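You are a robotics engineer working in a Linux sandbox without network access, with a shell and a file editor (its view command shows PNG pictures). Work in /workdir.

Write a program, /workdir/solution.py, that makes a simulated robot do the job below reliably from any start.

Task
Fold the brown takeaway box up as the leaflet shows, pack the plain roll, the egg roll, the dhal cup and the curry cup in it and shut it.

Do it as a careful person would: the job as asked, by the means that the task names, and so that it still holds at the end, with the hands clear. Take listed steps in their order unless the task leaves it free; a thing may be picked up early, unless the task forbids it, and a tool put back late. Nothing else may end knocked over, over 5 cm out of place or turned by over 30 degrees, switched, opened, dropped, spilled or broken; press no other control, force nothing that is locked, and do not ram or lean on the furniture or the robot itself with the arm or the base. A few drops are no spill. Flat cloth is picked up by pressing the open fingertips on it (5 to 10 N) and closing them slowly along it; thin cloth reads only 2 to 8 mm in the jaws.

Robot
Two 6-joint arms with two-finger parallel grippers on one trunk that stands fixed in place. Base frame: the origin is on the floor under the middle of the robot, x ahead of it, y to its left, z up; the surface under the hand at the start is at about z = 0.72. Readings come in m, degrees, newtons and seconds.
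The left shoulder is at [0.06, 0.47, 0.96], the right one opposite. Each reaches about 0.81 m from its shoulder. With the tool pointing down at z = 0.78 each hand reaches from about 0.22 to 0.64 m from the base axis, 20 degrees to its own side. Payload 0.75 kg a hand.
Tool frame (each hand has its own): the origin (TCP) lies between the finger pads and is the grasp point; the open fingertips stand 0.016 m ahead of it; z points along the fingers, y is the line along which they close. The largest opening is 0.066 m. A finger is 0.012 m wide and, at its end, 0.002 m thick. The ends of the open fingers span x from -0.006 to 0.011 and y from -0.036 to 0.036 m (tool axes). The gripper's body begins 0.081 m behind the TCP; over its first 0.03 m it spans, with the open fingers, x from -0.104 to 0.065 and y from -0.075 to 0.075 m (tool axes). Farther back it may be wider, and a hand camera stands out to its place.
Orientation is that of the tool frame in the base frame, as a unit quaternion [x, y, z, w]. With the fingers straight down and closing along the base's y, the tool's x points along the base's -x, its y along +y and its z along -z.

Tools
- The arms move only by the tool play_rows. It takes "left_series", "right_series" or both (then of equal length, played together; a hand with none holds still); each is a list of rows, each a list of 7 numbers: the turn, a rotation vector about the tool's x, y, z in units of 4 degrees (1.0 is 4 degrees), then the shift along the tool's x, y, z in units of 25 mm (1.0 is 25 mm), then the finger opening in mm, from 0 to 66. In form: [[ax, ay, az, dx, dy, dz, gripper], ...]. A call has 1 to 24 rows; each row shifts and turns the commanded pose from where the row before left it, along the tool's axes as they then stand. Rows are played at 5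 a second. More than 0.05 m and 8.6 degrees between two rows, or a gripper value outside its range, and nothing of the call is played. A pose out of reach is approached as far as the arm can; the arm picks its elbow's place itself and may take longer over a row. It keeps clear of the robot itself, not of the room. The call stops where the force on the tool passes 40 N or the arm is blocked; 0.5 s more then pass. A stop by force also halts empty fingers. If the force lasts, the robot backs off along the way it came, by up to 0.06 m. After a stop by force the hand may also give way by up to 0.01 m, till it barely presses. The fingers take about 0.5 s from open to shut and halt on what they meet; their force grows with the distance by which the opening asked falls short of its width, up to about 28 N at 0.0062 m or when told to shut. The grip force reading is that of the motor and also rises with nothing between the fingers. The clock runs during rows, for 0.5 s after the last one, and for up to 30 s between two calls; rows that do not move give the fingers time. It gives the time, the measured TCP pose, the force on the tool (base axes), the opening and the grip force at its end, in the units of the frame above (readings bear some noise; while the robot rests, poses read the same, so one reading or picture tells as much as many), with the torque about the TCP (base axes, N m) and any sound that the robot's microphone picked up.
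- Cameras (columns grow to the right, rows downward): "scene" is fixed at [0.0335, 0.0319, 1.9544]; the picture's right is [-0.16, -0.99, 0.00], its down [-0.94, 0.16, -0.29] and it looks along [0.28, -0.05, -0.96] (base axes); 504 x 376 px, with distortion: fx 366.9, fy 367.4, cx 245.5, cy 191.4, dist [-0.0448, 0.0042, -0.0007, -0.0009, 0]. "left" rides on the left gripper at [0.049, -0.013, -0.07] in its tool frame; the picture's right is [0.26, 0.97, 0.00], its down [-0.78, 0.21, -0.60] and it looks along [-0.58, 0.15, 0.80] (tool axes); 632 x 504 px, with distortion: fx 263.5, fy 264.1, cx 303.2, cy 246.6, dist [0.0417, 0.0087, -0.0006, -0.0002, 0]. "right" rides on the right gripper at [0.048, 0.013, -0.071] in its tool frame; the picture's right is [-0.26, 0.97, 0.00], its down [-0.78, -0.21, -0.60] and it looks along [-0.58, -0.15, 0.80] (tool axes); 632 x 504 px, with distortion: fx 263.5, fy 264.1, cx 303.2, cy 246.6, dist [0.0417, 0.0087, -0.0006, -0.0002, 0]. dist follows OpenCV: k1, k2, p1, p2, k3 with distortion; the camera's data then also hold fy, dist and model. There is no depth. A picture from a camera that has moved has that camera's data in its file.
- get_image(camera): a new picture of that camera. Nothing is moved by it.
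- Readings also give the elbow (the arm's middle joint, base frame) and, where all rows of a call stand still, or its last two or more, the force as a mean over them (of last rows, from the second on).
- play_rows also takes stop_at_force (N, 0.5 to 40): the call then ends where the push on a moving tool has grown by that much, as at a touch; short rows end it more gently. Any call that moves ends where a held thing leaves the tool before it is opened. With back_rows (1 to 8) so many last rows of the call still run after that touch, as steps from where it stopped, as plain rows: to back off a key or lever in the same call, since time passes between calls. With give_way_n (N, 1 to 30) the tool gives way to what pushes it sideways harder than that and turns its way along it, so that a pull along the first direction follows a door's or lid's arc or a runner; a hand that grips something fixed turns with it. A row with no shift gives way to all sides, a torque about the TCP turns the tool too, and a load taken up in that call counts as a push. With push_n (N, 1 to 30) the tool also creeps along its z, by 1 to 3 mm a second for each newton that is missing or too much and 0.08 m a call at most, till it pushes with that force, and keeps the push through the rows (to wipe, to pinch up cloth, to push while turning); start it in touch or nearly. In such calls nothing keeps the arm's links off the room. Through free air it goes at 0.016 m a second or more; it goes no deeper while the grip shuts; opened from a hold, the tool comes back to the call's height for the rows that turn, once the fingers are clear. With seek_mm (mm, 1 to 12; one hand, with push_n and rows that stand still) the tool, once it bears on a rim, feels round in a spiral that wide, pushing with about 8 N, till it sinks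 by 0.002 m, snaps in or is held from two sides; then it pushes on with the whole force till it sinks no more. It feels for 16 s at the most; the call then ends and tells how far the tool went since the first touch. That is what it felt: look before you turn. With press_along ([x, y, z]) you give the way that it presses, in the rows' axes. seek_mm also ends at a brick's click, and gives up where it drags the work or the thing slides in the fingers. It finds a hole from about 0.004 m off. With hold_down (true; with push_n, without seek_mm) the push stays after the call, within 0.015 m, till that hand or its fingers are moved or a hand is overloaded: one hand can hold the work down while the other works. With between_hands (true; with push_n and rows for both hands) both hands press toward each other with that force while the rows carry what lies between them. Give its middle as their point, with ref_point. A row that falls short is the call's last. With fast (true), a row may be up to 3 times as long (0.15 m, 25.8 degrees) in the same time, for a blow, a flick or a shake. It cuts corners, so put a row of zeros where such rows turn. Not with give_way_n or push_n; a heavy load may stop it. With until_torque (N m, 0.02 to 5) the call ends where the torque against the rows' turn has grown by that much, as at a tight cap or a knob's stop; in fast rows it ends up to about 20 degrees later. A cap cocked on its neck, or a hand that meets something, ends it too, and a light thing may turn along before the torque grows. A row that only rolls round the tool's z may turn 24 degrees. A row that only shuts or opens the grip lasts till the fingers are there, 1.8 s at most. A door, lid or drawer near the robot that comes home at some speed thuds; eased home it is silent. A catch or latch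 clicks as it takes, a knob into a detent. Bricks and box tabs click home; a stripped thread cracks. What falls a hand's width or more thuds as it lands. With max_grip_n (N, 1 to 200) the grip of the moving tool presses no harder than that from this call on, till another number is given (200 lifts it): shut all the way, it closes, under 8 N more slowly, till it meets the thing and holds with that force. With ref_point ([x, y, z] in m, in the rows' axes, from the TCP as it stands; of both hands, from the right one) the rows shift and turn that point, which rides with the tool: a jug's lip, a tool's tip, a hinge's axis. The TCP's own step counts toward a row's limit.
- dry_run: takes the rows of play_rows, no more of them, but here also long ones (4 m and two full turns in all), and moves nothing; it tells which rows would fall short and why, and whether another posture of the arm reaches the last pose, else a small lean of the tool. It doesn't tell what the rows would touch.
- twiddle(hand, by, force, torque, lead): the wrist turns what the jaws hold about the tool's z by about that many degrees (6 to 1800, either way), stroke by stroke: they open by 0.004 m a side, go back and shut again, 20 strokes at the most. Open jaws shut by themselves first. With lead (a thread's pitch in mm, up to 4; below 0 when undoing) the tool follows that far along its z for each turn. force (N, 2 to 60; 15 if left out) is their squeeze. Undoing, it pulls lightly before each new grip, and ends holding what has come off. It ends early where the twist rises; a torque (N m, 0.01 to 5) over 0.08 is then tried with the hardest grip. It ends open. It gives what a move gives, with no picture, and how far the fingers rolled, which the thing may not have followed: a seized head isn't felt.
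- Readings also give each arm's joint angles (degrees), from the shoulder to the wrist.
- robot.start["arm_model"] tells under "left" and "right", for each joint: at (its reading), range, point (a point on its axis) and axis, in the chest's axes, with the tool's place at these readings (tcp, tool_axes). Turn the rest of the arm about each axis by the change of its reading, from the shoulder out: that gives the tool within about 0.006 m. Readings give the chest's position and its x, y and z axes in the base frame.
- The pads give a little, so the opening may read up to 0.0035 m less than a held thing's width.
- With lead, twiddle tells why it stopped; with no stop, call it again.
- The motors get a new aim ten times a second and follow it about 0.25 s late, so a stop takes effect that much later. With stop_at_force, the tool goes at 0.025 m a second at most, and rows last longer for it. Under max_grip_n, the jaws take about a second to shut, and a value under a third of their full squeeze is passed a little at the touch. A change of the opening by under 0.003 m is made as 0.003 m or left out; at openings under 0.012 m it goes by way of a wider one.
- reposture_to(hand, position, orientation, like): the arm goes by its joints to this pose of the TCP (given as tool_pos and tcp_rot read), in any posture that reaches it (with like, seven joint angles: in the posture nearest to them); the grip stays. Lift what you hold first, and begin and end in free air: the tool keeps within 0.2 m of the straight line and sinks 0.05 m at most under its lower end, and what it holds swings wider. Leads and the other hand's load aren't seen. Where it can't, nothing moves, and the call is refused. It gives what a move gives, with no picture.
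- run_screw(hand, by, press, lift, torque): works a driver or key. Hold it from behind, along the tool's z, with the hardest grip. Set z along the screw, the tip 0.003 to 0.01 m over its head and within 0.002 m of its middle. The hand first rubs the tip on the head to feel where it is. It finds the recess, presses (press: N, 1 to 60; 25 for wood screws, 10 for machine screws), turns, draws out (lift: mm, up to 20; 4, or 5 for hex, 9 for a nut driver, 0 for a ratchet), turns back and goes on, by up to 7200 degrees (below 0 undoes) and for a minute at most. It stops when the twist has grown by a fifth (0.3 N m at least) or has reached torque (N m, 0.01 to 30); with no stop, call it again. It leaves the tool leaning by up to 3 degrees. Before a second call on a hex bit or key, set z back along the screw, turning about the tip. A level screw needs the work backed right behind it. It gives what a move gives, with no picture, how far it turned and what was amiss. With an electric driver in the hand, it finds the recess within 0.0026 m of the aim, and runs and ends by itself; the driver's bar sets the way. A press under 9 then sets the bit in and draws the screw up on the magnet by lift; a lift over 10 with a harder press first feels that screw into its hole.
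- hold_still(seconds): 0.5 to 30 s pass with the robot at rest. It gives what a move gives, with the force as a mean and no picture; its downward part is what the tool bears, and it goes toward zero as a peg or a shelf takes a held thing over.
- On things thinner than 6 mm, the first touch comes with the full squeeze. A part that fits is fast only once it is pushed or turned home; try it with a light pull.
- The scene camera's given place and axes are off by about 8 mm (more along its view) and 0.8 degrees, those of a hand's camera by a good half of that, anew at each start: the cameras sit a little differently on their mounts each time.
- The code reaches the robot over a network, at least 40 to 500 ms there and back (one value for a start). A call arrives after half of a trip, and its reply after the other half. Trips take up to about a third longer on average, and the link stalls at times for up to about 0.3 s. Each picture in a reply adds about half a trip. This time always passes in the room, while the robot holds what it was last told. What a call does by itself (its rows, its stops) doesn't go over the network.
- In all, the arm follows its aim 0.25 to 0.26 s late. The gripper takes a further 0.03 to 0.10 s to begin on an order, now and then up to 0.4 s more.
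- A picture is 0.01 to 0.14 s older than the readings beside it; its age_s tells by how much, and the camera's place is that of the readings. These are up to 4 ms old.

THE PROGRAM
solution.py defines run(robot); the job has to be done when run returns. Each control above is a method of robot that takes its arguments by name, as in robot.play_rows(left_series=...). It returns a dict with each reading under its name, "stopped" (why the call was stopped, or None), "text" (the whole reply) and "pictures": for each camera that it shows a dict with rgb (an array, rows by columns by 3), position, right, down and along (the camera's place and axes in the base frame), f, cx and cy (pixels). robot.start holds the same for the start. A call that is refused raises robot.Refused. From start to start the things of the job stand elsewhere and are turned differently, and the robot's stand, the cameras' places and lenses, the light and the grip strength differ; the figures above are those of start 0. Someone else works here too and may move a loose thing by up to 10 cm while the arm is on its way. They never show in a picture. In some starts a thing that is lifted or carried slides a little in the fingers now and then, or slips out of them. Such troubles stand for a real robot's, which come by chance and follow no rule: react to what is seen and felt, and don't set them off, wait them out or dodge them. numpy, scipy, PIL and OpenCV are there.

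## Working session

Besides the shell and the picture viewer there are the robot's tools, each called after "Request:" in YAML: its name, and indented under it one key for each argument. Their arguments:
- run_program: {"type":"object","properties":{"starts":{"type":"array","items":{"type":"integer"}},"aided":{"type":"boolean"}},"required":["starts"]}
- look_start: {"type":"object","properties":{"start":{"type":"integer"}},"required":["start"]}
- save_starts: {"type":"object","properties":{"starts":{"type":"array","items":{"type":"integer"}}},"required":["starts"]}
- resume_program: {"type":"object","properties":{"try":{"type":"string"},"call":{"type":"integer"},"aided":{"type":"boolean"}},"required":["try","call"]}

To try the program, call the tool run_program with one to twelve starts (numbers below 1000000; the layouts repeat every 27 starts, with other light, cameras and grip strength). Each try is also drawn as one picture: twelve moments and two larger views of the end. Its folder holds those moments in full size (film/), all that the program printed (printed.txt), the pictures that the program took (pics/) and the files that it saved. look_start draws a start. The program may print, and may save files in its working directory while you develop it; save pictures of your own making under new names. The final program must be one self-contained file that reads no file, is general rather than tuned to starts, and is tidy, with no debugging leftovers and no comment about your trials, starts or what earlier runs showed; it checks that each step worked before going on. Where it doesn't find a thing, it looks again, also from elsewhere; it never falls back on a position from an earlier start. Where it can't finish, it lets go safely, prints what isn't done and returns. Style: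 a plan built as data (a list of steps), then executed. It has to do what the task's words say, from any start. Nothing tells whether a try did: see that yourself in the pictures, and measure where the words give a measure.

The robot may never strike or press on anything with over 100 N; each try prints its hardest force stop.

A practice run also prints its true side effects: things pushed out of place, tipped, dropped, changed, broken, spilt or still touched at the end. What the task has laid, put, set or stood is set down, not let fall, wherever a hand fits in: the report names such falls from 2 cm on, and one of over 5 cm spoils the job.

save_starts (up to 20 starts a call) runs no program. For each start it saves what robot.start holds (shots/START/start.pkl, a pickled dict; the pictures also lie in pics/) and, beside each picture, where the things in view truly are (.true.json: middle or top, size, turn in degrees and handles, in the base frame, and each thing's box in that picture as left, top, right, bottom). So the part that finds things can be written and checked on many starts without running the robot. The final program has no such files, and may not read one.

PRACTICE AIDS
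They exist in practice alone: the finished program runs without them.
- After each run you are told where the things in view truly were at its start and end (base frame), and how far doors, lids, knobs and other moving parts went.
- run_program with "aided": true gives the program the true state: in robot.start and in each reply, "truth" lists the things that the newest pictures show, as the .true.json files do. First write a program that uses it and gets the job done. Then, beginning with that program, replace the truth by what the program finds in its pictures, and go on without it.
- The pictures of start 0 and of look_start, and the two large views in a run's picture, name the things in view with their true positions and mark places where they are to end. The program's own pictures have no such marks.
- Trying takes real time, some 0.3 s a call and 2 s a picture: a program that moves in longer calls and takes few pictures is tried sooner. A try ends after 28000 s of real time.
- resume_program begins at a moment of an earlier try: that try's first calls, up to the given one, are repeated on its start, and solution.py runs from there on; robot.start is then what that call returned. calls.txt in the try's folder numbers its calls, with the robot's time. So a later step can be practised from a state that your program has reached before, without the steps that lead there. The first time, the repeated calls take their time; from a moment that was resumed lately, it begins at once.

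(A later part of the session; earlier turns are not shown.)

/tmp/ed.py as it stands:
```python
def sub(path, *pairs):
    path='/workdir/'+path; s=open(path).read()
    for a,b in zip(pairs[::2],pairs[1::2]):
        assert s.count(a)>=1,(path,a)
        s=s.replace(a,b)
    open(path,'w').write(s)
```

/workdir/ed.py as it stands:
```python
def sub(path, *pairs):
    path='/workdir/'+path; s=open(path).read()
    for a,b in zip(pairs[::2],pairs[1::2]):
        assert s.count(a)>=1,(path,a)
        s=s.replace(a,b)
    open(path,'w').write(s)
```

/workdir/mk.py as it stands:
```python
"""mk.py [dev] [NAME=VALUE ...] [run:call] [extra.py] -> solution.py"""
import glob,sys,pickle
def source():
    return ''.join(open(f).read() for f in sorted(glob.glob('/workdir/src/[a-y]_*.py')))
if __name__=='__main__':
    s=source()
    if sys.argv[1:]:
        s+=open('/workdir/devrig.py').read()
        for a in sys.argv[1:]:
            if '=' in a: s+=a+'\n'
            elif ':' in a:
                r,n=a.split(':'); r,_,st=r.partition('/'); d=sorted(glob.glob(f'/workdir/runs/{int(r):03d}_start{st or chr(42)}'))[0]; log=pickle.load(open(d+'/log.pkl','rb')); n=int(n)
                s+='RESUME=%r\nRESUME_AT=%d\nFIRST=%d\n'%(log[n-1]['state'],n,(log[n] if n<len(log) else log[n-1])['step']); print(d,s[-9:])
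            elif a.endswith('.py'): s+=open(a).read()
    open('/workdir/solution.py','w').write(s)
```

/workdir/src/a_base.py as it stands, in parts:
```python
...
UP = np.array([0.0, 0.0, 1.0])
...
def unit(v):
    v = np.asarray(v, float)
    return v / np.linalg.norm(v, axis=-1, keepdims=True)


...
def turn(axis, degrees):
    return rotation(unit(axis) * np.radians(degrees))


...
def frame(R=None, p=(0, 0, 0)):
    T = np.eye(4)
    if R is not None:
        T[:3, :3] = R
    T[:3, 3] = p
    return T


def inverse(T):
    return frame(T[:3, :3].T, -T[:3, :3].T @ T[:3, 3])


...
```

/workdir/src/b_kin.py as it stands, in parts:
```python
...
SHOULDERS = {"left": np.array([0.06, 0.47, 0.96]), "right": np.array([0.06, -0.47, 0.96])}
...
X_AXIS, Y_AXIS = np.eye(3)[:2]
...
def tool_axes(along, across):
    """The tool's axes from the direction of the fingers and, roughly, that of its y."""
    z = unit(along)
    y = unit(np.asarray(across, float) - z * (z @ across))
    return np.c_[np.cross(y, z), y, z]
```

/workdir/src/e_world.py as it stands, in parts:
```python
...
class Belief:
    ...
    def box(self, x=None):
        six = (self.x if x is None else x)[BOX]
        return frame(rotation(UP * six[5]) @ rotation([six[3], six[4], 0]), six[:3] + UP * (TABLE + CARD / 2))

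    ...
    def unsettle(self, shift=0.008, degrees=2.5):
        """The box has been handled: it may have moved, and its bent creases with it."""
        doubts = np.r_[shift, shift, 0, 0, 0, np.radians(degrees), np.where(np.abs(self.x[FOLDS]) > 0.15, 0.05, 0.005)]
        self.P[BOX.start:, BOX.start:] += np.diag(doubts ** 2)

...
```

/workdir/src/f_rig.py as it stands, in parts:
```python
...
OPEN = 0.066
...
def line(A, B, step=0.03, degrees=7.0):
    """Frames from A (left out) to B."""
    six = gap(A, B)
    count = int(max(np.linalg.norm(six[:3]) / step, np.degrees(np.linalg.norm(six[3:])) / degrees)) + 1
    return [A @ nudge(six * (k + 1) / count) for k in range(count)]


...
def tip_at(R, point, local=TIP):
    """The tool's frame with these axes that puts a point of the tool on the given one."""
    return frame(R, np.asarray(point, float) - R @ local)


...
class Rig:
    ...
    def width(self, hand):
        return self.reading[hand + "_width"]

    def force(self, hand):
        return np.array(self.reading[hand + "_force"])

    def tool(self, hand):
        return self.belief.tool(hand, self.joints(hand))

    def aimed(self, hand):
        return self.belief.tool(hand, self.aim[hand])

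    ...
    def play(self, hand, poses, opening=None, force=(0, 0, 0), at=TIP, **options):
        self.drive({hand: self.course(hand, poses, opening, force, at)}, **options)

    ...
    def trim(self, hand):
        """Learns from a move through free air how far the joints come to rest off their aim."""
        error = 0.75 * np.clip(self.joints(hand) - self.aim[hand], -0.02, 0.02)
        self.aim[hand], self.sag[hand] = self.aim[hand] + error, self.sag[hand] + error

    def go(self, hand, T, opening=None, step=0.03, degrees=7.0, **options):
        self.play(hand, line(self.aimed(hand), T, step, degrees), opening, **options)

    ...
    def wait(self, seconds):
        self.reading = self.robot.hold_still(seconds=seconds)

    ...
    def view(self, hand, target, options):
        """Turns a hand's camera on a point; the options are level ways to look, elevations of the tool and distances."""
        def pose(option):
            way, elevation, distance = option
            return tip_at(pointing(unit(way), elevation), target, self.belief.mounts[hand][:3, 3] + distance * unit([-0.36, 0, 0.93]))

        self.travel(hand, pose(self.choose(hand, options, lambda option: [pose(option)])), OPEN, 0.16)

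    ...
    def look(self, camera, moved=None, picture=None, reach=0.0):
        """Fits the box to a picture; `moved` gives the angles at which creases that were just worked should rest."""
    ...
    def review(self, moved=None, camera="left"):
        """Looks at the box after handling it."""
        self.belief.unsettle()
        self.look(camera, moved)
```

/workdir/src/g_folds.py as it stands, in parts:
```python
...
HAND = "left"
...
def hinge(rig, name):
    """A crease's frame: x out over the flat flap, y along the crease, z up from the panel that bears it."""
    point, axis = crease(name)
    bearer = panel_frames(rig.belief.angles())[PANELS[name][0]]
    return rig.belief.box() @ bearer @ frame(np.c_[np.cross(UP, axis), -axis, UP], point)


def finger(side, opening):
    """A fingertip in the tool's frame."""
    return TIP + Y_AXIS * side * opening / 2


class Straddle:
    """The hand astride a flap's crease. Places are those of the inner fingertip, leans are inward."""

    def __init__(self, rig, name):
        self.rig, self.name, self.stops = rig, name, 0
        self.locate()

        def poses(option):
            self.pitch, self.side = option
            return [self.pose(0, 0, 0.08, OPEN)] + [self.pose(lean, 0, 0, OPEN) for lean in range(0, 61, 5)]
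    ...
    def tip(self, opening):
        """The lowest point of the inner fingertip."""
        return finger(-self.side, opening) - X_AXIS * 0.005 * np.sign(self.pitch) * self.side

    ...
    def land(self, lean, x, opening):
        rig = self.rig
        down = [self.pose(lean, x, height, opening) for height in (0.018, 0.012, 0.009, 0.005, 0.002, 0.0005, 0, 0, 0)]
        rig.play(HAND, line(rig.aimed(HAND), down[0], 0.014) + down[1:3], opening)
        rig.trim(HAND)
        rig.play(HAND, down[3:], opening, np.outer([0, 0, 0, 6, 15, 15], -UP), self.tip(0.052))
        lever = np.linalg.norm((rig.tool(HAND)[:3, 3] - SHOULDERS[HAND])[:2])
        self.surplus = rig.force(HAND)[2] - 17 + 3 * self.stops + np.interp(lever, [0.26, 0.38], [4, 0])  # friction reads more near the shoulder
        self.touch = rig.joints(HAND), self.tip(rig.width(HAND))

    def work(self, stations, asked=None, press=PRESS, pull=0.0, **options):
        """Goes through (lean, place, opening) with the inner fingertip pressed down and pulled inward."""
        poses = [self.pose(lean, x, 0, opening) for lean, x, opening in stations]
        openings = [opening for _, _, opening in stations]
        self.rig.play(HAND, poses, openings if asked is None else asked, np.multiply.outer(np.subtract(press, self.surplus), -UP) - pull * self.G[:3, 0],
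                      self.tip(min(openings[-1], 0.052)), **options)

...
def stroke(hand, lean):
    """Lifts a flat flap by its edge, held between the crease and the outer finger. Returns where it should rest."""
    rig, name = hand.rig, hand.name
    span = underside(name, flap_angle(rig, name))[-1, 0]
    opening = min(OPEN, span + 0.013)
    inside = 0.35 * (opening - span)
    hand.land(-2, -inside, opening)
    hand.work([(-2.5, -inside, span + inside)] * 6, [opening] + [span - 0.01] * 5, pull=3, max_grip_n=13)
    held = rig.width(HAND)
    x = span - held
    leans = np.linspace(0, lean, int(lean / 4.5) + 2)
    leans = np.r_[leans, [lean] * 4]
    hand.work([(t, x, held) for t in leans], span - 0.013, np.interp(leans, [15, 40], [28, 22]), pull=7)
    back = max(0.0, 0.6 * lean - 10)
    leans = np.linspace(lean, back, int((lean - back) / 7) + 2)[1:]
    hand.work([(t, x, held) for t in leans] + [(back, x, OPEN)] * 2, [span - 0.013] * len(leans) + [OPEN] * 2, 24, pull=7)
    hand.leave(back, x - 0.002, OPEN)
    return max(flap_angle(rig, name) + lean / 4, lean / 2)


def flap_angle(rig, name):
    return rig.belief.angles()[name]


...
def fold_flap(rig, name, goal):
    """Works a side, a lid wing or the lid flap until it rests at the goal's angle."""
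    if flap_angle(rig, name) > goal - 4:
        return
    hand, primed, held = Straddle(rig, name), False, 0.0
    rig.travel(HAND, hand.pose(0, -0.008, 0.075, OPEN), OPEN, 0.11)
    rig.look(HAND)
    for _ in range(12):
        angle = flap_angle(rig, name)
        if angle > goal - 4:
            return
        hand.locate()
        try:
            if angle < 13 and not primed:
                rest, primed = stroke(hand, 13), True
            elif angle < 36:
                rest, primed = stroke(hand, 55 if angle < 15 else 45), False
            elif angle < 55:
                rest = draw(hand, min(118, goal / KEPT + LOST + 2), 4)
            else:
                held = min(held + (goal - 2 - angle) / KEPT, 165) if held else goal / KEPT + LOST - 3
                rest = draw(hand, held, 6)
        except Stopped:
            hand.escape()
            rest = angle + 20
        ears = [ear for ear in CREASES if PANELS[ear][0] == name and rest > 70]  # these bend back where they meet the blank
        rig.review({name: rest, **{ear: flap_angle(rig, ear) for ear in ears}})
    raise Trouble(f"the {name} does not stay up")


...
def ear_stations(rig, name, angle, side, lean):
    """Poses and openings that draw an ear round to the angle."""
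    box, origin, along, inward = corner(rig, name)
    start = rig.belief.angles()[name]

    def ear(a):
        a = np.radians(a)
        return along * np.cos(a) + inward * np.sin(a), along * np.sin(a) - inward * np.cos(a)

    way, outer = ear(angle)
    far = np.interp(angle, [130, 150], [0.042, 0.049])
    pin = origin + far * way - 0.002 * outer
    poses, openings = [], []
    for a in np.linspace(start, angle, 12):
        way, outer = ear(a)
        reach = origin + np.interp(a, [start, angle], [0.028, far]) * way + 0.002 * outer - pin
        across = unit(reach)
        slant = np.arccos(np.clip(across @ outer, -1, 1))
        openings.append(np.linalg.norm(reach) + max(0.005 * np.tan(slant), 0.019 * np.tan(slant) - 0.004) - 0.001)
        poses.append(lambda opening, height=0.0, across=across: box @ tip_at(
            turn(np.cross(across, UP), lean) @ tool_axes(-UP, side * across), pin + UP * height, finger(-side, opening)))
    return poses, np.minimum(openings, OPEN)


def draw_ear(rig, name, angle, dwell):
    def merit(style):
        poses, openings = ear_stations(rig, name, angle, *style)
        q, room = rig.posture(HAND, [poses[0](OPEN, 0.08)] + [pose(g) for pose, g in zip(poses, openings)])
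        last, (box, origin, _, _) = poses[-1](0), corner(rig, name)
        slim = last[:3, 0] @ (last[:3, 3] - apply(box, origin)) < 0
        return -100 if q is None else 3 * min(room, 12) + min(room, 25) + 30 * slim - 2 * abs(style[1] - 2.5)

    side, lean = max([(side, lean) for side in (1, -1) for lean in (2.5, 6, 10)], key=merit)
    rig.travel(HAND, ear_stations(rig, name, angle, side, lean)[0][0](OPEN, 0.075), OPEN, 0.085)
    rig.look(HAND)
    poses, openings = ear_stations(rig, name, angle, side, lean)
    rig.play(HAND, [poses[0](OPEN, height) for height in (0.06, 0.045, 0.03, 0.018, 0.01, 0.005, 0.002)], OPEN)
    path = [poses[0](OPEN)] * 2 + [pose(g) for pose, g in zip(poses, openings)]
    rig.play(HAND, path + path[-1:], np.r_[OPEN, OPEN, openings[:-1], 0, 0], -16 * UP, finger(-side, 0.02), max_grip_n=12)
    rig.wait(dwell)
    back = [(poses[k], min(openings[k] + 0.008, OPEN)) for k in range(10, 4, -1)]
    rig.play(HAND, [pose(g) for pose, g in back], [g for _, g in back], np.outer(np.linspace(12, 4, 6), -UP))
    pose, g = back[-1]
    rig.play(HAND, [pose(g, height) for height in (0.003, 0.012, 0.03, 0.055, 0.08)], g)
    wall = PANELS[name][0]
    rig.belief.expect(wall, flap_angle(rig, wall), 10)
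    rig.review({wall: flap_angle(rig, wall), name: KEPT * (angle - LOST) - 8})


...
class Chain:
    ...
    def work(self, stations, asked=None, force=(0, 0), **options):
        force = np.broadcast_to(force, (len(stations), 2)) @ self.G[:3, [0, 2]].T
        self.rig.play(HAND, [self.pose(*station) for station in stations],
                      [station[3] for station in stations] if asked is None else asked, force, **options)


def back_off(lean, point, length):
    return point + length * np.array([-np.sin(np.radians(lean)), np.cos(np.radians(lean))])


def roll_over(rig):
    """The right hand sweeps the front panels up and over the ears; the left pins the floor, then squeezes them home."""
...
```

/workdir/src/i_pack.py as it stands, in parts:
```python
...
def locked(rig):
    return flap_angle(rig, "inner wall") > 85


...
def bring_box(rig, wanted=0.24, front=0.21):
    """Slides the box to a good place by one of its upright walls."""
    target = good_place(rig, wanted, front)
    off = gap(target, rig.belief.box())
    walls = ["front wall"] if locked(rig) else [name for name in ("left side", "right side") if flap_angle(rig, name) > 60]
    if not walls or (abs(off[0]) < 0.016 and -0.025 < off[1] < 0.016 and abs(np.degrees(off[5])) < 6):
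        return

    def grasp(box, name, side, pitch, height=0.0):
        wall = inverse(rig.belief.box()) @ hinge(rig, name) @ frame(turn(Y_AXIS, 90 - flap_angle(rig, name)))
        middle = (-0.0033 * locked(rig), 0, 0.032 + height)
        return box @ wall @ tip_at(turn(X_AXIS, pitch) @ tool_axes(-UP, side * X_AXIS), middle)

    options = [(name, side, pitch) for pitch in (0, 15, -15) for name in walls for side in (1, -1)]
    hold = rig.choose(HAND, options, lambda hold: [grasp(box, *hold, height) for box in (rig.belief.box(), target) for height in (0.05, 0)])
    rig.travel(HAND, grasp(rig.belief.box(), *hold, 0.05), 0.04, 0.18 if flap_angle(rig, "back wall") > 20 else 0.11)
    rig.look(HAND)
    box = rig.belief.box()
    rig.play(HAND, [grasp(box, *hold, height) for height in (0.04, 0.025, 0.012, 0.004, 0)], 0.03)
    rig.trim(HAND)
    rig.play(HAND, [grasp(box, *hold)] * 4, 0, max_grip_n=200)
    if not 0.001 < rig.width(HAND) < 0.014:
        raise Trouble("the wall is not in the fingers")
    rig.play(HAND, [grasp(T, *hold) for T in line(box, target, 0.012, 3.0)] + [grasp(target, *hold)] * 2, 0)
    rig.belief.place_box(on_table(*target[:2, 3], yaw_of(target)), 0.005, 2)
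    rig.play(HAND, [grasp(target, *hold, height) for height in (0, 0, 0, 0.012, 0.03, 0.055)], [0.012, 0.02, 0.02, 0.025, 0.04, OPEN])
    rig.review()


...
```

```bash
cd /workdir; python3 sm.py 69/13 c28-48; python3 sm.py 69/13 c119-160; python3 sm.py 69/0 c79-96;  python3 sm.py 69/0 c128-170
```

```text
#28 travel l -121,-5,79 e0,0,0 F1,0,1 w66.0/0 |
#29 LOOK l m0.96 at 491,267,-5 err 1,6,0.4
#30 land<stroke l -125,-8,12 e0,-1,0 F0,1,2 w66.0/0 |
#31 land<stroke l -126,-4,1 e-1,1,-1 F0,-2,12 w66.0/0 |
#32 work<stroke l -122,-3,1 e-1,2,-1 F-4,0,24 w57.3/12 |
#33 work<stroke l -120,-2,8 e0,3,-2 F-13,0,29 w56.7/12 | LS=17
#34 work<stroke l -125,-3,2 e1,2,-1 F4,-3,6 w66.0/0 | box=492,261,-5 LS=3
#35 leave<stroke l -125,-5,64 e-1,0,1 F-2,0,-4 w66.0/0 |
#36 LOOK l m0.97 at 493,268,-5 err 1,7,0.2 LS=1(3)
#37 land<stroke l -126,-6,11 e0,0,0 F-2,1,2 w66.0/0 |
#38 land<stroke l -125,-2,1 e0,2,-1 F-2,-1,12 w66.0/0 |
#39 work<stroke l -122,-2,0 e-1,3,-2 F-4,-1,28 w56.9/12 |
#40 work<stroke l -109,-1,20 e0,0,0 F6,-1,2 w51.4/11 | box=496,261,-5 LS=50 >> row 14 : the force on the tool passed its limit at 40 N (the readings are from after the
#41 escape l -120,-5,11 e-2,0,2 F5,-1,-4 w57.1/0 | box=499,261,-5 LS=23
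#42 escape l -126,-4,12 e-2,0,2 F5,-1,-4 w66.0/0 |
#43 escape l -127,-4,75 e-2,0,2 F6,-1,-3 w66.0/0 |
#44 LOOK l m0.96 at 501,267,-4 err 2,6,0.5 LS=22(23)
#45 land<stroke l -127,-4,12 e-1,0,0 F-4,1,3 w63.0/0 |
#46 land<stroke l -123,-3,1 e0,1,-1 F-3,1,13 w62.8/0 |
#47 work<stroke l -119,-3,1 e0,2,-1 F-5,0,22 w52.0/10 |
#48 work<stroke l -112,-2,18 e0,3,-3 F-14,1,26 w43.8/11 | LS=72
#119 travel<bring_box l -46,-15,114 e1,1,1 F5,-5,-1 w39.4/0 |
#120 travel<bring_box l -109,1,80 e0,0,0 F1,0,3 w39.4/0 |
#121 LOOK l m0.91 at 417,262,5 err 2,6,0.6
#122 bring_box l -100,1,31 e1,0,0 F-3,3,3 w29.7/0 |
#123 bring_box l -101,-1,34 e1,-1,2 F4,-4,-4 w1.8/33 | box=418,256,723,4,1
#124 bring_box l -103,0,31 e0,0,0 F-5,2,4 w1.8/33 | box=444,268,0
#125 bring_box l -113,-3,88 e-1,-3,3 F4,-4,-3 w65.8/0 |
#126 LOOK l m0.92 at 443,274,0 err -1,6,0.4
== 6 fold the right front ear in (after #126, 361s)
#127 travel<draw_ear l 17,-70,89 e-4,0,0 F-5,3,1 w65.8/0 |
#128 travel<draw_ear l 78,-97,77 e-1,0,0 F-3,0,2 w65.8/0 |
#129 LOOK l m0.99 at 444,273,1 err 0,5,0.5
#130 draw_ear l 90,-96,11 e7,0,6 F1,0,2 w65.8/0 | box=440,275,-3 RS=63
#131 draw_ear l 51,-82,2 e-3,-2,0 F3,-3,9 w14.7/1 | box=438,280,-5 RFE=68 RS=91
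#132 draw_ear | RFE=81
#133 draw_ear l 68,-92,2 e0,3,-1 F-7,6,5 w43.5/1 | RFE=42 RS=81
#134 draw_ear l 68,-98,84 e1,-3,2 F3,-1,-2 w43.2/0 |
#135 LOOK l m1.00 at 439,285,-4 err 0,5,0.1 RS=81(81) RFE=42(42)
#136 travel<draw_ear l 74,-82,84 e0,-1,1 F3,-1,-2 w66.0/0 |
#137 travel<draw_ear l 75,-83,81 e0,0,1 F1,-1,2 w66.0/0 |
#138 LOOK l m1.00 at 439,285,-4 err 0,5,0.0
#139 draw_ear l 73,-80,3 e-1,1,-2 F-6,4,3 w66.0/0 |
#140 draw_ear l 61,-53,1 e-4,-3,0 F-9,2,20 w13.0/0 | RFE=119
#141 draw_ear | RFE=130
#142 draw_ear l 66,-67,2 e2,5,0 F-5,4,7 w43.9/1 | box=441,282,-4 RFE=77
#143 draw_ear l 63,-72,82 e-1,-1,-1 F0,0,-3 w43.7/0 |
#144 LOOK l m0.99 at 441,287,-4 err 0,6,0.3 RS=80(80) RFE=76(76)
#145 travel<draw_ear l 70,-64,76 e-1,0,0 F-3,1,2 w65.7/0 |
#146 LOOK l m0.95 at 441,287,-4 err 0,6,0.3
#147 draw_ear l 73,-66,4 e1,1,-1 F-8,3,2 w65.7/0 |
#148 draw_ear l 72,-38,1 e-3,-3,-1 F-8,3,18 w13.0/2 | box=442,280,-5 RFE=140 RS=69
#149 draw_ear | box=443,282,-6 RFE=144
#150 draw_ear l 68,-56,2 e1,-3,0 F-6,4,1 w43.5/0 | box=444,284,-6 RFE=95
#151 draw_ear l 66,-56,83 e0,-3,0 F0,0,-4 w43.5/0 | RFE=86
#152 LOOK l m0.94 at 444,291,-5 err -1,6,0.3 RS=71(70) RFE=85(86)
== 7 fold the left front ear in (after #152, 438s)
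#153 travel<draw_ear l -82,-99,77 e0,-1,0 F1,-1,1 w66.0/0 |
#154 LOOK l m0.98 at 446,291,-5 err 1,6,0.2
#155 draw_ear l -69,-97,47 e0,0,0 F4,0,4 w66.0/0 | box=445,285,725,-5,2 BW=-2 FW=2 LS=91 >> row 6 : the force on the tool passed its limit at 47 N (the readings are from after the 
!! <run_path>.Stopped: a move was stopped: row 6 : the force on the tool passed its limit at 47 N (the readings are from after the stop)
== end (after #155, 444s) RS=70 LS=91 RFE=86 LFE=-0 RBE=-0 LBE=0 FW=2 WT=1 IW=-0 BW=-2 lid=-0 RLW=0 LLW=0 LF=0

#79 travel<bring_box l 114,1,81 e0,0,0 F0,-1,2 w39.8/0 |
#80 LOOK l m0.97 at 329,300,14 err -1,3,0.2
#81 bring_box l 103,-2,32 e0,0,0 F0,-1,1 w28.8/0 |
#82 bring_box l 102,-1,31 e-1,-1,0 F1,0,3 w2.0/28 |
#83 bring_box l 101,0,31 e-2,0,-1 F-9,3,4 w2.0/28 | box=413,290,-1
#84 bring_box l 111,1,82 e-2,1,-4 F1,0,-4 w66.0/0 |
#85 LOOK l m0.98 at 413,295,-0 err 0,5,0.7
== 3 fold the right side up (after #85, 248s)
#86 travel l 120,5,74 e0,0,-1 F1,0,4 w66.0/0 |
#87 LOOK l m0.99 at 413,294,-0 err 0,4,0.7
#88 land<draw l 82,6,12 e0,0,0 F-3,3,2 w62.9/0 |
#89 land<draw l 83,4,3 e1,-1,1 F0,-1,19 w63.4/1 |
#90 work<draw l 63,2,15 e0,0,0 F-1,1,3 w28.2/2 | RBE=-7 RFE=-7 RS=137 >> row 16 : the held thing left the tool
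#91 work<draw l 63,3,14 e1,-2,2 F6,-1,20 w27.5/0 |
#92 draw | box=411,291,0 RBE=-9 RFE=-9 RS=139
#93 work<draw l 80,5,3 e-3,0,1 F-5,1,12 w63.4/0 | box=408,292,0 RBE=0 RFE=0 RS=82
#94 leave<draw l 79,8,73 e-4,3,-4 F0,0,-4 w63.1/0 |
#95 LOOK l m1.00 at 407,295,-0 err -1,3,-0.3 RS=82(82) RFE=-1(0) RBE=0(0)
== 4 fold the left side up (after #95, 279s)
#96 travel l -74,-11,114 e-3,0,1 F4,-2,-1 w66.0/0 |
#128 land<draw l -91,0,2 e0,0,0 F-4,2,19 w65.6/0 |
#129 work<draw l -71,1,10 e-4,1,0 F-7,1,24 w22.4/2 | box=427,293,-1 LBE=-10 LFE=-10 LS=140
#130 draw | LBE=-13 LFE=-13
#131 work<draw l -87,0,2 e-1,0,0 F5,-1,-3 w55.4/0 | box=431,293,-1 LBE=0 LFE=0 LS=83
#132 leave<draw l -87,-1,79 e0,-1,2 F0,0,-4 w55.4/0 |
#133 LOOK l m0.96 at 431,299,-0 err 0,6,0.5 LS=82(83) LFE=0(0) LBE=0(0)
== 5 set the blank square (after #133, 403s)
== 6 fold the right front ear in (after #133, 403s)
#134 travel<draw_ear l 32,-68,86 e-3,1,-1 F-5,4,1 w66.0/0 |
#135 travel<draw_ear l 78,-94,75 e-1,0,-1 F-2,0,2 w66.0/0 |
#136 LOOK l m0.99 at 431,298,-1 err 0,5,0.4
#137 draw_ear l 86,-98,7 e3,-2,2 F2,0,2 w66.0/0 | box=427,295,-1 RFE=3 RS=70
#138 draw_ear l 52,-81,2 e-3,-1,0 F3,-3,9 w2.2/26 | box=425,297,-2 RFE=84 RS=90
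#139 draw_ear |
#140 draw_ear l 69,-91,3 e1,4,0 F-6,5,12 w44.0/2 | box=425,299,-1 RFE=46 RS=82
#141 draw_ear l 68,-96,83 e1,-1,0 F0,-1,-3 w43.3/0 |
#142 LOOK l m0.97 at 427,303,-1 err 2,5,-0.0 RS=82(82) RFE=45(46)
#143 travel<draw_ear l 74,-78,83 e1,2,-1 F5,-3,-2 w66.0/0 |
#144 travel<draw_ear l 75,-79,77 e0,0,0 F1,-2,2 w66.0/0 |
#145 LOOK l m1.00 at 427,303,-1 err 2,5,-0.1
#146 draw_ear l 72,-81,4 e-2,-1,-1 F-5,4,2 w66.0/0 |
#147 draw_ear l 62,-52,2 e-3,-3,0 F-5,0,18 w2.2/21 | box=425,297,-1 RFE=130
#148 draw_ear |
#149 draw_ear l 66,-67,3 e2,3,1 F-7,5,11 w43.6/1 | box=429,301,-1 RFE=78
#150 draw_ear l 63,-70,81 e0,-1,-1 F0,1,-3 w43.1/0 |
#151 LOOK l m0.91 at 430,306,-1 err 1,6,0.1 RS=82(81) RFE=75(76)
#152 travel<draw_ear l 74,-64,77 e0,0,0 F-1,0,2 w66.0/0 |
#153 LOOK l m0.91 at 430,305,-1 err 1,5,0.1
#154 draw_ear l 71,-69,6 e-1,-3,1 F-1,0,2 w66.0/0 |
#155 draw_ear l 70,-36,-1 e-5,-1,-2 F-3,0,16 w3.3/18 | box=435,309,-7 RFE=145 RS=76
#156 draw_ear |
#157 draw_ear l 65,-56,3 e-2,-2,1 F-6,3,2 w44.4/0 | box=439,313,-6 RFE=88
#158 draw_ear l 65,-57,83 e-2,-3,1 F0,0,-3 w44.4/0 |
#159 LOOK l m0.93 at 439,320,-6 err 0,7,-0.5 RS=76(74) RFE=86(86)
== 7 fold the left front ear in (after #159, 480s)
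#160 travel<draw_ear l -86,-98,78 e-1,-1,0 F2,0,0 w66.0/0 |
#161 LOOK l m0.94 at 439,319,-6 err 0,6,-0.2
#162 draw_ear l -81,-94,6 e1,2,1 F-4,2,3 w66.0/0 | box=442,314,-6 LFE=2
#163 draw_ear l -56,-78,1 e-2,1,0 F3,-3,4 w17.2/0 | box=447,347,7 LFE=44 LS=92
#164 draw_ear | box=441,342,9 LFE=73
#165 draw_ear l -67,-95,3 e0,0,0 F4,-3,-4 w43.3/0 | box=444,341,9 LFE=38 LS=83 RFE=86
#166 draw_ear l -65,-95,85 e3,0,3 F0,1,-3 w43.3/0 |
#167 LOOK l m0.00 BAD at 441,325,-6 err -3,-16,-15.0 LS=54(83) LFE=42(38)
#167 LOOK l m0.38 BAD at 460,337,-0 err 16,-4,-9.2 LS=74(83) LFE=45(38)
!! <run_path>.Trouble: the box does not show as it should
== end (after #167, 502s) RS=74 LS=83 RFE=86 LFE=38 RBE=0 LBE=0 FW=0 WT=1 IW=-0 BW=-0 lid=0 RLW=0 LLW=0 LF=-0
```

```bash
cd /workdir; for r in 042 043 044 052; do echo $r; grep -o "LS=[0-9]*\|RS=[0-9]*" runs/${r}_start17/out.txt | tail -12 | tr '\n' ' '; echo; done; tail -n 4 runs/043_start17/out.txt | cut -c1-250; python3 sm.py 69/17 c24-103 'land|leave|draw \|'
```

```text
042
RS=72 RS=74 LS=78 LS=80 LS=78 RS=86 LS=86 LS=84 LS=82 LS=76 LS=66 LS=85 
043
LS=84 RS=85 LS=82 LS=80 LS=83 
044
LS=83 RS=85 LS=89 RS=91 
052
LS=87 RS=87 LS=90 RS=90 LS=88 
#182 76.0 l aim [-59. -52. 160.] err [ 3.9 -0.4  3.1] [ 0.5 -1.4 -0.4] F [-4.  9.  5.] w 2.3 32.6 FW=70 WT=2 box=414,131,2,t72
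#183 held l aim [-59. -52. 160.] err [ 3.9 -1.7  3.2] [ 0.5 -1.6 -0.5] F [-2.  5.  3.] w 2.3 33.1 LS=80 box=414,132,2,t72
#184 back l aim [-59.  82.   9.] err [-0.   1.1  0.3] [ 0.2  0.2 -0.4] F [ 1. -1.  2.] w 29.9 0.0 FW=38 LBE=84 LS=83 box=422,196,-1
#186 look left  m 0.85 [0.421  0.1934] -1.8 LLW=2(0) | TRUE  box=422,196,-1
#24 travel l 120,0,104 e-1,0,-5 F-9,5,0 w66.0/0 |
#25 travel l 120,1,73 e0,0,-1 F0,-1,3 w66.0/0 |
#26 LOOK l m0.81 at 422,203,-3 err 5,-4,-0.0
#29 work<stroke l 122,1,1 e1,1,0 F3,0,16 w55.4/11 |
#30 work<stroke l 115,1,8 e-6,1,0 F11,-2,18 w51.7/13 | box=410,207,-2 RS=14
#31 work<stroke l 120,0,1 e-8,0,-1 F-6,5,26 w65.5/0 | box=407,207,-2 RS=0
#33 LOOK l m0.80 at 412,203,-3 err 4,-4,-0.8 RS=-1(0)
#36 work<stroke l 120,0,1 e0,0,1 F7,-1,17 w55.9/11 |
#37 work<stroke l 102,-3,20 e-8,-3,-5 F7,-2,22 w37.5/0 | box=400,206,-1
#38 work<stroke l 116,-1,15 e-8,-1,0 F-4,4,27 w64.4/0 | box=397,208,-2
#40 LOOK l m0.77 at 401,204,-3 err 4,-4,-0.6 RS=-0(0)
#43 work<stroke l 120,0,1 e-1,0,0 F8,-1,15 w58.2/11 |
#44 work<stroke l 107,-1,6 e-13,-1,-2 F1,3,21 w40.5/0 | box=387,207,-2
#45 work<stroke l 117,-2,1 e-8,-2,0 F-3,6,24 w65.8/0 | box=385,207,-2
#47 LOOK l m0.76 at 390,203,-2 err 4,-4,-0.3 RS=-1(0)
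#50 work<stroke l 121,-3,2 e1,-3,1 F8,-2,16 w54.5/12 |
#51 work<stroke l 103,-4,21 e-8,-4,-3 F7,-1,23 w40.7/0 | box=379,206,-1
#52 work<stroke l 117,-3,15 e-9,-3,0 F-6,6,28 w64.4/0 | box=375,208,-2
#54 LOOK l m0.78 at 381,204,-2 err 5,-4,-0.1 RS=-0(0)
#57 work<stroke l 120,-1,1 e-1,-1,1 F6,-1,16 w56.8/11 |
#58 work<stroke l 116,0,9 e-5,0,1 F10,-1,18 w53.6/10 | box=370,207,-1 RS=15
#59 work<stroke l 120,-2,2 e-6,-2,0 F-5,7,26 w65.8/0 | box=367,207,-1 RS=0
#61 LOOK l m0.78 at 372,204,-2 err 5,-3,-0.8 RS=-1(0)
#64 work<stroke l 122,-1,1 e1,-1,1 F3,1,17 w52.7/12 |
#65 work<stroke l 104,-5,20 e-8,-5,-3 F6,-1,26 w38.9/0 | box=360,206,0
#66 work<stroke l 118,-3,15 e-10,-3,0 F-5,5,29 w64.2/0 | box=355,208,-1
#68 LOOK l m0.79 at 360,204,-1 err 4,-4,-0.2 RS=-0(0)
#71 work<stroke l 121,-1,1 e0,-1,0 F7,-2,15 w56.1/11 |
#72 work<stroke l 116,0,8 e-5,0,0 F11,-3,16 w52.4/12 | box=349,207,0 RS=14
#73 work<stroke l 119,0,1 e-7,0,0 F-4,6,26 w66.0/0 | box=344,207,0 RS=1
#75 LOOK l m0.76 at 349,203,-1 err 4,-4,-0.9 RS=1(1)
#78 work<stroke l 122,-2,1 e1,-2,1 F7,-3,17 w53.4/12 |
#79 work<stroke l 107,-4,25 e-5,-4,2 F4,-1,31 w49.0/12 | box=338,205,2 RS=55
#80 work<stroke l 120,-2,15 e-7,-2,1 F-3,5,30 w63.9/0 | box=335,207,1 RS=24
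#82 LOOK l m1.00 at 340,204,0 err 5,-3,-0.7 RS=24(24)
#85 work<stroke l 117,-1,1 e-2,-1,0 F6,-2,14 w43.7/12 | box=333,207,0 RS=26
#86 work<stroke l 110,-4,18 e-8,-4,2 F-1,4,30 w41.9/12 | RS=74
#87 work<stroke l 123,-2,11 e-11,-2,0 F-4,6,26 w65.1/0 | box=330,207,1 RS=37
#89 LOOK l m0.98 at 335,205,0 err 4,-2,-1.0 RS=36(37)
#92 work<draw l 95,2,4 e1,2,2 F3,0,10 w3.7/2 | box=328,208,2 RS=112
#93 draw |
#94 work<draw l 107,2,2 e-2,2,1 F-7,5,8 w33.4/1 | box=326,207,1 RS=64
#96 LOOK l m0.72 at 330,206,1 err 4,-1,-1.1 RS=64(64)
#99 work<draw l 69,0,12 e1,0,2 F6,-3,18 w22.3/4 | box=323,208,2 RBE=-7 RFE=-7 RS=138
#100 draw | RBE=-10 RFE=-10
#101 work<draw l 84,2,2 e-3,2,0 F-8,6,11 w55.2/2 | box=319,209,2 RBE=0 RFE=0 RS=82
#103 LOOK l m0.86 at 323,208,2 err 4,-1,-0.4 RS=81(82) RFE=-0(0) RBE=0(0)
== 2 set the blank square (after #103, 300s)
```

```bash
cd /workdir; for r in 69/0 69/13; do python3 sm.py $r c20-135 | grep -A3 -B0 "work<stroke" | grep "work<stroke" | cut -c1-100 | awk 'NR%3!=0'; echo; done
```

```text
#32 work<stroke l 120,6,1 e-1,1,0 F7,-1,13 w56.8/11 |
#33 work<stroke l 107,5,6 e-14,0,-2 F3,0,19 w39.8/0 | box=362,308,10
#39 work<stroke l 121,6,1 e1,1,0 F3,0,13 w49.7/11 | box=357,307,10
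#40 work<stroke l 105,3,18 e-8,-2,-4 F-1,0,28 w37.2/0 | box=356,305,11 RS=6
#46 work<stroke l 118,3,1 e-2,-2,0 F7,-2,12 w50.6/11 | box=352,303,11
#47 work<stroke l 115,3,8 e-8,-2,0 F8,0,17 w48.8/11 | box=349,301,13 RS=21
#53 work<stroke l 120,2,1 e-1,-3,0 F5,-2,16 w53.9/11 |
#54 work<stroke l 104,0,24 e-6,-5,0 F0,-1,30 w48.6/13 | box=339,298,13 RS=62
#60 work<stroke l 112,6,1 e-5,1,0 F1,2,18 w38.5/4 | RS=40
#61 work<stroke l 106,3,15 e-12,-2,-1 F-8,4,35 w32.8/0 | RS=92
#101 work<stroke l -120,0,0 e1,0,0 F-7,1,21 w56.8/14 |
#102 work<stroke l -119,1,8 e2,1,0 F-13,3,25 w56.1/12 | LS=16
#108 work<stroke l -119,-2,0 e2,-2,0 F-5,-1,25 w57.2/11 |
#109 work<stroke l -109,-1,23 e0,-1,-2 F-15,1,31 w49.5/13 | box=417,292,-1 LS=58
#115 work<stroke l -113,-1,0 e5,-1,0 F0,0,20 w39.6/5 | LS=41
#116 work<stroke l -108,1,13 e11,1,-2 F-5,-1,26 w33.2/0 | box=425,294,0 LS=91

#32 work<stroke l -122,-3,1 e-1,2,-1 F-4,0,24 w57.3/12 |
#33 work<stroke l -120,-2,8 e0,3,-2 F-13,0,29 w56.7/12 | LS=17
#39 work<stroke l -122,-2,0 e-1,3,-2 F-4,-1,28 w56.9/12 |
#40 work<stroke l -109,-1,20 e0,0,0 F6,-1,2 w51.4/11 | box=496,261,-5 LS=50 >> row 14 : the force on
#48 work<stroke l -112,-2,18 e0,3,-3 F-14,1,26 w43.8/11 | LS=72
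#49 work<stroke l -118,0,10 e7,5,-2 F5,-3,8 w65.5/0 | box=508,261,-5 LS=35
#55 work<stroke l -105,0,13 e11,5,-2 F-3,-2,19 w31.0/0 | box=504,262,-6 LS=94
#56 work<stroke l -126,1,11 e10,6,-2 F8,-2,4 w66.0/0 | box=506,263,-6 LS=49
#86 work<stroke l 114,5,7 e-7,0,-2 F12,-3,19 w51.7/12 | box=437,262,0 RS=14
#87 work<stroke l 118,3,0 e-9,-2,-2 F-7,6,27 w65.7/0 | box=432,262,0 RS=1
#93 work<stroke l 105,4,23 e-5,-1,-1 F-1,2,30 w49.2/13 | box=427,259,2 RS=56
#94 work<stroke l 119,4,14 e-7,-1,-1 F-3,3,28 w64.0/0 | box=425,259,2 RS=25
#100 work<stroke l 110,4,10 e0,0,0 F-6,3,2 w36.7/1 | RS=65 >> row 8 : the held thing left the tool
#101 work<stroke l 114,2,18 e-5,-3,2 F-9,5,36 w42.9/12 | box=429,255,3 RS=73 DC=412,37,734,16
```

```bash
cd /workdir; python3 - <<'E'
from ed import sub
sub('src/g_folds.py',
'''class Straddle:
''','''def touch_down(rig, pose, opening, point):
    """Sets a point of the left tool down on the card; `pose` gives the tool's frame for a height.

    Returns by how many newtons it presses harder than it is asked to."""
    down = [pose(height) for height in (0.018, 0.012, 0.009, 0.005, 0.002, 0.0005, 0, 0, 0)]
    rig.play(HAND, line(rig.aimed(HAND), down[0], 0.014) + down[1:3], opening)
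    rig.trim(HAND)
    rig.play(HAND, down[3:], opening, np.outer([0, 0, 0, 6, 15, 15], -UP), point)
    lever = np.linalg.norm((rig.tool(HAND)[:3, 3] - SHOULDERS[HAND])[:2])
    return rig.force(HAND)[2] - 17 + np.interp(lever, [0.26, 0.38], [4, 0])  # friction reads more near the shoulder


class Straddle:
''',
'''        down = [self.pose(lean, x, height, opening) for height in (0.018, 0.012, 0.009, 0.005, 0.002, 0.0005, 0, 0, 0)]
        rig.play(HAND, line(rig.aimed(HAND), down[0], 0.014) + down[1:3], opening)
        rig.trim(HAND)
        rig.play(HAND, down[3:], opening, np.outer([0, 0, 0, 6, 15, 15], -UP), self.tip(0.052))
        lever = np.linalg.norm((rig.tool(HAND)[:3, 3] - SHOULDERS[HAND])[:2])
        self.surplus = rig.force(HAND)[2] - 17 + 3 * self.stops + np.interp(lever, [0.26, 0.38], [4, 0])  # friction reads more near the shoulder
''','''        self.surplus = touch_down(rig, lambda height: self.pose(lean, x, height, opening), opening, self.tip(0.052)) + 3 * self.stops
''',
'''    opening = min(OPEN, span + 0.013)
    inside = 0.35 * (opening - span)
    hand.land(-2, -inside, opening)
    hand.work([(-2.5, -inside, span + inside)] * 6, [opening] + [span - 0.01] * 5, pull=3, max_grip_n=13)
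    held = rig.width(HAND)
    x = span - held
    leans = np.linspace(0, lean, int(lean / 4.5) + 2)
    leans = np.r_[leans, [lean] * 4]
    hand.work([(t, x, held) for t in leans], span - 0.013, np.interp(leans, [15, 40], [28, 22]), pull=7)
    back = max(0.0, 0.6 * lean - 10)
    leans = np.linspace(lean, back, int((lean - back) / 7) + 2)[1:]
    hand.work([(t, x, held) for t in leans] + [(back, x, OPEN)] * 2, [span - 0.013] * len(leans) + [OPEN] * 2, 24, pull=7)
''','''    opening = min(OPEN, span + 0.014)
    inside = (opening - span) / 2
    hand.land(-2, -inside, opening)
    hand.work([(-2.5, -inside, span + inside)] * 7, [opening] + [span - 0.01] * 6, pull=3, max_grip_n=9)
    held = rig.width(HAND)
    x = span - held
    extra = np.clip(24 - 3 * hand.stops - rig.force(HAND)[2], 0, 10) * (flap_angle(rig, name) < 13)  # a fresh crease is stiffest
    hand.work([(-2, x, held)] * 2, span - 0.013, 28 + extra, pull=5)
    leans = np.linspace(0, lean, int(lean / 4.5) + 2)
    leans = np.r_[leans, [lean] * 4]
    hand.work([(t, x, held) for t in leans], span - 0.013, np.interp(leans, [18, 40], [28 + extra, 22]), 7 + extra / 4, max_grip_n=13 + extra / 4)
    back = max(0.0, 0.6 * lean - 10)
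    leans = np.linspace(lean, back, int((lean - back) / 7) + 2)[1:]
    hand.work([(t, x, held) for t in leans] + [(back, x, OPEN)] * 2, [span - 0.013] * len(leans) + [OPEN] * 2, 22, max_grip_n=8)
''',
'''            if angle < 13 and not primed:
                rest, primed = stroke(hand, 13), True
''','''            if angle < 13 and not primed:
                rest, primed = stroke(hand, 17), True
''',
'''    way, outer = ear(angle)
    far = np.interp(angle, [130, 150], [0.042, 0.049])
    pin = origin + far * way - 0.002 * outer
    poses, openings = [], []
    for a in np.linspace(start, angle, 12):
        way, outer = ear(a)
        reach = origin + np.interp(a, [start, angle], [0.028, far]) * way + 0.002 * outer - pin
        across = unit(reach)
        slant = np.arccos(np.clip(across @ outer, -1, 1))
        openings.append(np.linalg.norm(reach) + max(0.005 * np.tan(slant), 0.019 * np.tan(slant) - 0.004) - 0.001)
        poses.append(lambda opening, height=0.0, across=across: box @ tip_at(
            turn(np.cross(across, UP), lean) @ tool_axes(-UP, side * across), pin + UP * height, finger(-side, opening)))
    return poses, np.minimum(openings, OPEN)
''','''    way, outer = ear(angle)
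    far = np.interp(angle, [90, 130, 150], [0.03, 0.042, 0.049])
    pin = origin + far * way - 0.002 * outer
    poses, openings = [], []
    for share in np.r_[-1, np.linspace(0, 1, 12)]:  # the first one is for coming down, well clear of the ear
        way, outer = ear(start + max(share, 0) * (angle - start))
        reach = origin + np.interp(share, [-1, 0, 1], [0.012 if start < 25 else 0.022, min(0.028, 0.7 * far), far]) * way + 0.002 * outer - pin
        across = unit(reach)
        slant = np.arccos(np.clip(across @ outer, -1, 1))
        openings.append(np.linalg.norm(reach) + max(0.005 * np.tan(slant), 0.019 * np.tan(slant) - 0.004) - 0.001)
        axes = turn(np.cross(across, UP), np.interp(share, [0, 0.7], [max(lean, 5), lean])) @ tool_axes(-UP, side * across)
        poses.append(lambda opening, height=0.0, axes=axes: box @ tip_at(axes, pin + UP * height, finger(-side, opening)))
    return poses, np.minimum(np.r_[OPEN, openings[1:]], OPEN)
''',
'''    rig.play(HAND, [poses[0](OPEN, height) for height in (0.06, 0.045, 0.03, 0.018, 0.01, 0.005, 0.002)], OPEN)
    path = [poses[0](OPEN)] * 2 + [pose(g) for pose, g in zip(poses, openings)]
    rig.play(HAND, path + path[-1:], np.r_[OPEN, OPEN, openings[:-1], 0, 0], -16 * UP, finger(-side, 0.02), max_grip_n=12)
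    rig.wait(dwell)
    back = [(poses[k], min(openings[k] + 0.008, OPEN)) for k in range(10, 4, -1)]
    rig.play(HAND, [pose(g) for pose, g in back], [g for _, g in back], np.outer(np.linspace(12, 4, 6), -UP))
''','''    rig.go(HAND, poses[0](OPEN, 0.06))
    rig.trim(HAND)
    surplus = touch_down(rig, lambda height: poses[0](OPEN, height), OPEN, finger(-side, 0.052))
    path = [poses[0](0.055)] + [pose(g) for pose, g in zip(poses[1:], openings[1:])]
    rig.play(HAND, path + path[-1:], np.r_[max(openings[1], 0.055), openings[1:-1], 0, 0], (surplus - 19) * UP, finger(-side, 0.025), max_grip_n=12)
    rig.wait(dwell)
    back = [(poses[k], min(openings[k] + 0.008, OPEN)) for k in range(11, 5, -1)]
    rig.play(HAND, [pose(g) for pose, g in back], [g for _, g in back], np.outer(np.linspace(14, 4, 6) - surplus, -UP))
''','poses[0](0.055)] +','poses[0](max(openings[1], 0.055))] +',
'''def back_off(lean, point, length):
    return point + length * np.array([-np.sin(np.radians(lean)), np.cos(np.radians(lean))])


''','')
sub('src/f_rig.py','''        """Looks at the box after handling it."""
        self.belief.unsettle()
        self.look(camera, moved)
''','''        """Looks at the box after handling it; from higher up if it does not show from where the hand is."""
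        self.belief.unsettle()
        try:
            self.look(camera, moved)
        except Trouble:
            self.belief.unsettle(0.02, 8)
            self.overlook(camera)
            self.look(camera, moved, reach=0.08)

    def overlook(self, hand):
        middle = self.belief.box()[:3, 3]
        way = (middle - SHOULDERS[hand]) * (1, 1, 0)
        self.view(hand, middle, [(way, elevation, 0.33) for elevation in (95, 85, 75, 65, 55, 45)])
''')
sub('src/i_pack.py','''        wall = inverse(rig.belief.box()) @ hinge(rig, name) @ frame(turn(Y_AXIS, 90 - flap_angle(rig, name)))
        middle = (-0.0033 * locked(rig), 0, 0.032 + height)
''','''        wall = inverse(rig.belief.box()) @ hinge(rig, name)
        middle = (np.interp(height, [0, 0.012], [0.02, 0.04]) / np.tan(np.radians(flap_angle(rig, name))) - 0.0033 * locked(rig), 0, 0.032 + height)
''','''for height in (0.04, 0.025, 0.012, 0.004, 0)], 0.03)''','''for height in (0.04, 0.025, 0.012, 0.004, 0)], 0.036)''',
'''[0.012, 0.02, 0.02, 0.025, 0.04, OPEN])''','''[0.012, 0.025, 0.03, 0.036, 0.045, OPEN])''')
E
grep -n "def \|^class" fake.py | head; python3 mk.py dev TRIES=1 && timeout 500 python3 fake.py 17 0 13 2>&1 | tail -20
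```

```text
4:def trial(i,tweak=None):
8:        def __init__(s):
11:        def play_rows(s,**kw):
25:        def hold_still(s,**kw): s.n+=1; return dict(s.r)
27:    def look(s,c,moved=None,picture=None,reach=0):
31:    def find_mounts(rig):
33:    def find_box(rig):
37:    def pick_up(rig,h,n,way): robot.item=g['width_of'](n); notes.append(f"{n[0]}:{h[0]}{way[1]},{way[2]}c{1000*g['finger_room'](rig,n,rig.food[n]@g['holding'](n,*way)):.0f}"); pick(rig,h,n,way)
38:    def put_down(*a): put(*a); robot.item=None
17 527 3s 2->0.42,0.24 12->0.42,0.20 p:r8,0c30 p:l0,0c50 e:r0,0c50 e:l0,0c41 d:l15,0c27 c:r0,0c50 c:l0,0c50 25->0.42,0.16 | tight 1l:6 11l:6 21r:3 21l:6 22l:4 22r:5 23l:4 24l:7
0 521 3s 2->0.41,0.29 12->0.41,0.21 14->0.41,0.29 p:l29,14c50 21 FAR0.00 p:l0,0c50 e:r8,0c22 e:l0,0c17 d:l0,0c50 c:l0,0c50 25->0.41,0.16 | tight 11l:6 21l:3 22l:4 22r:6
13 530 3s 2->0.45,0.28 12->0.45,0.20 14->0.45,0.28 p:l36,-10c50 p:l0,0c50 e:r36,0c50 e:l0,0c9 d:l0,0c50 c:r0,0c50 c:l0,0c50 25->0.45,0.16 | tight 3l:4 21l:3 22l:6 22r:4 26r:5
```

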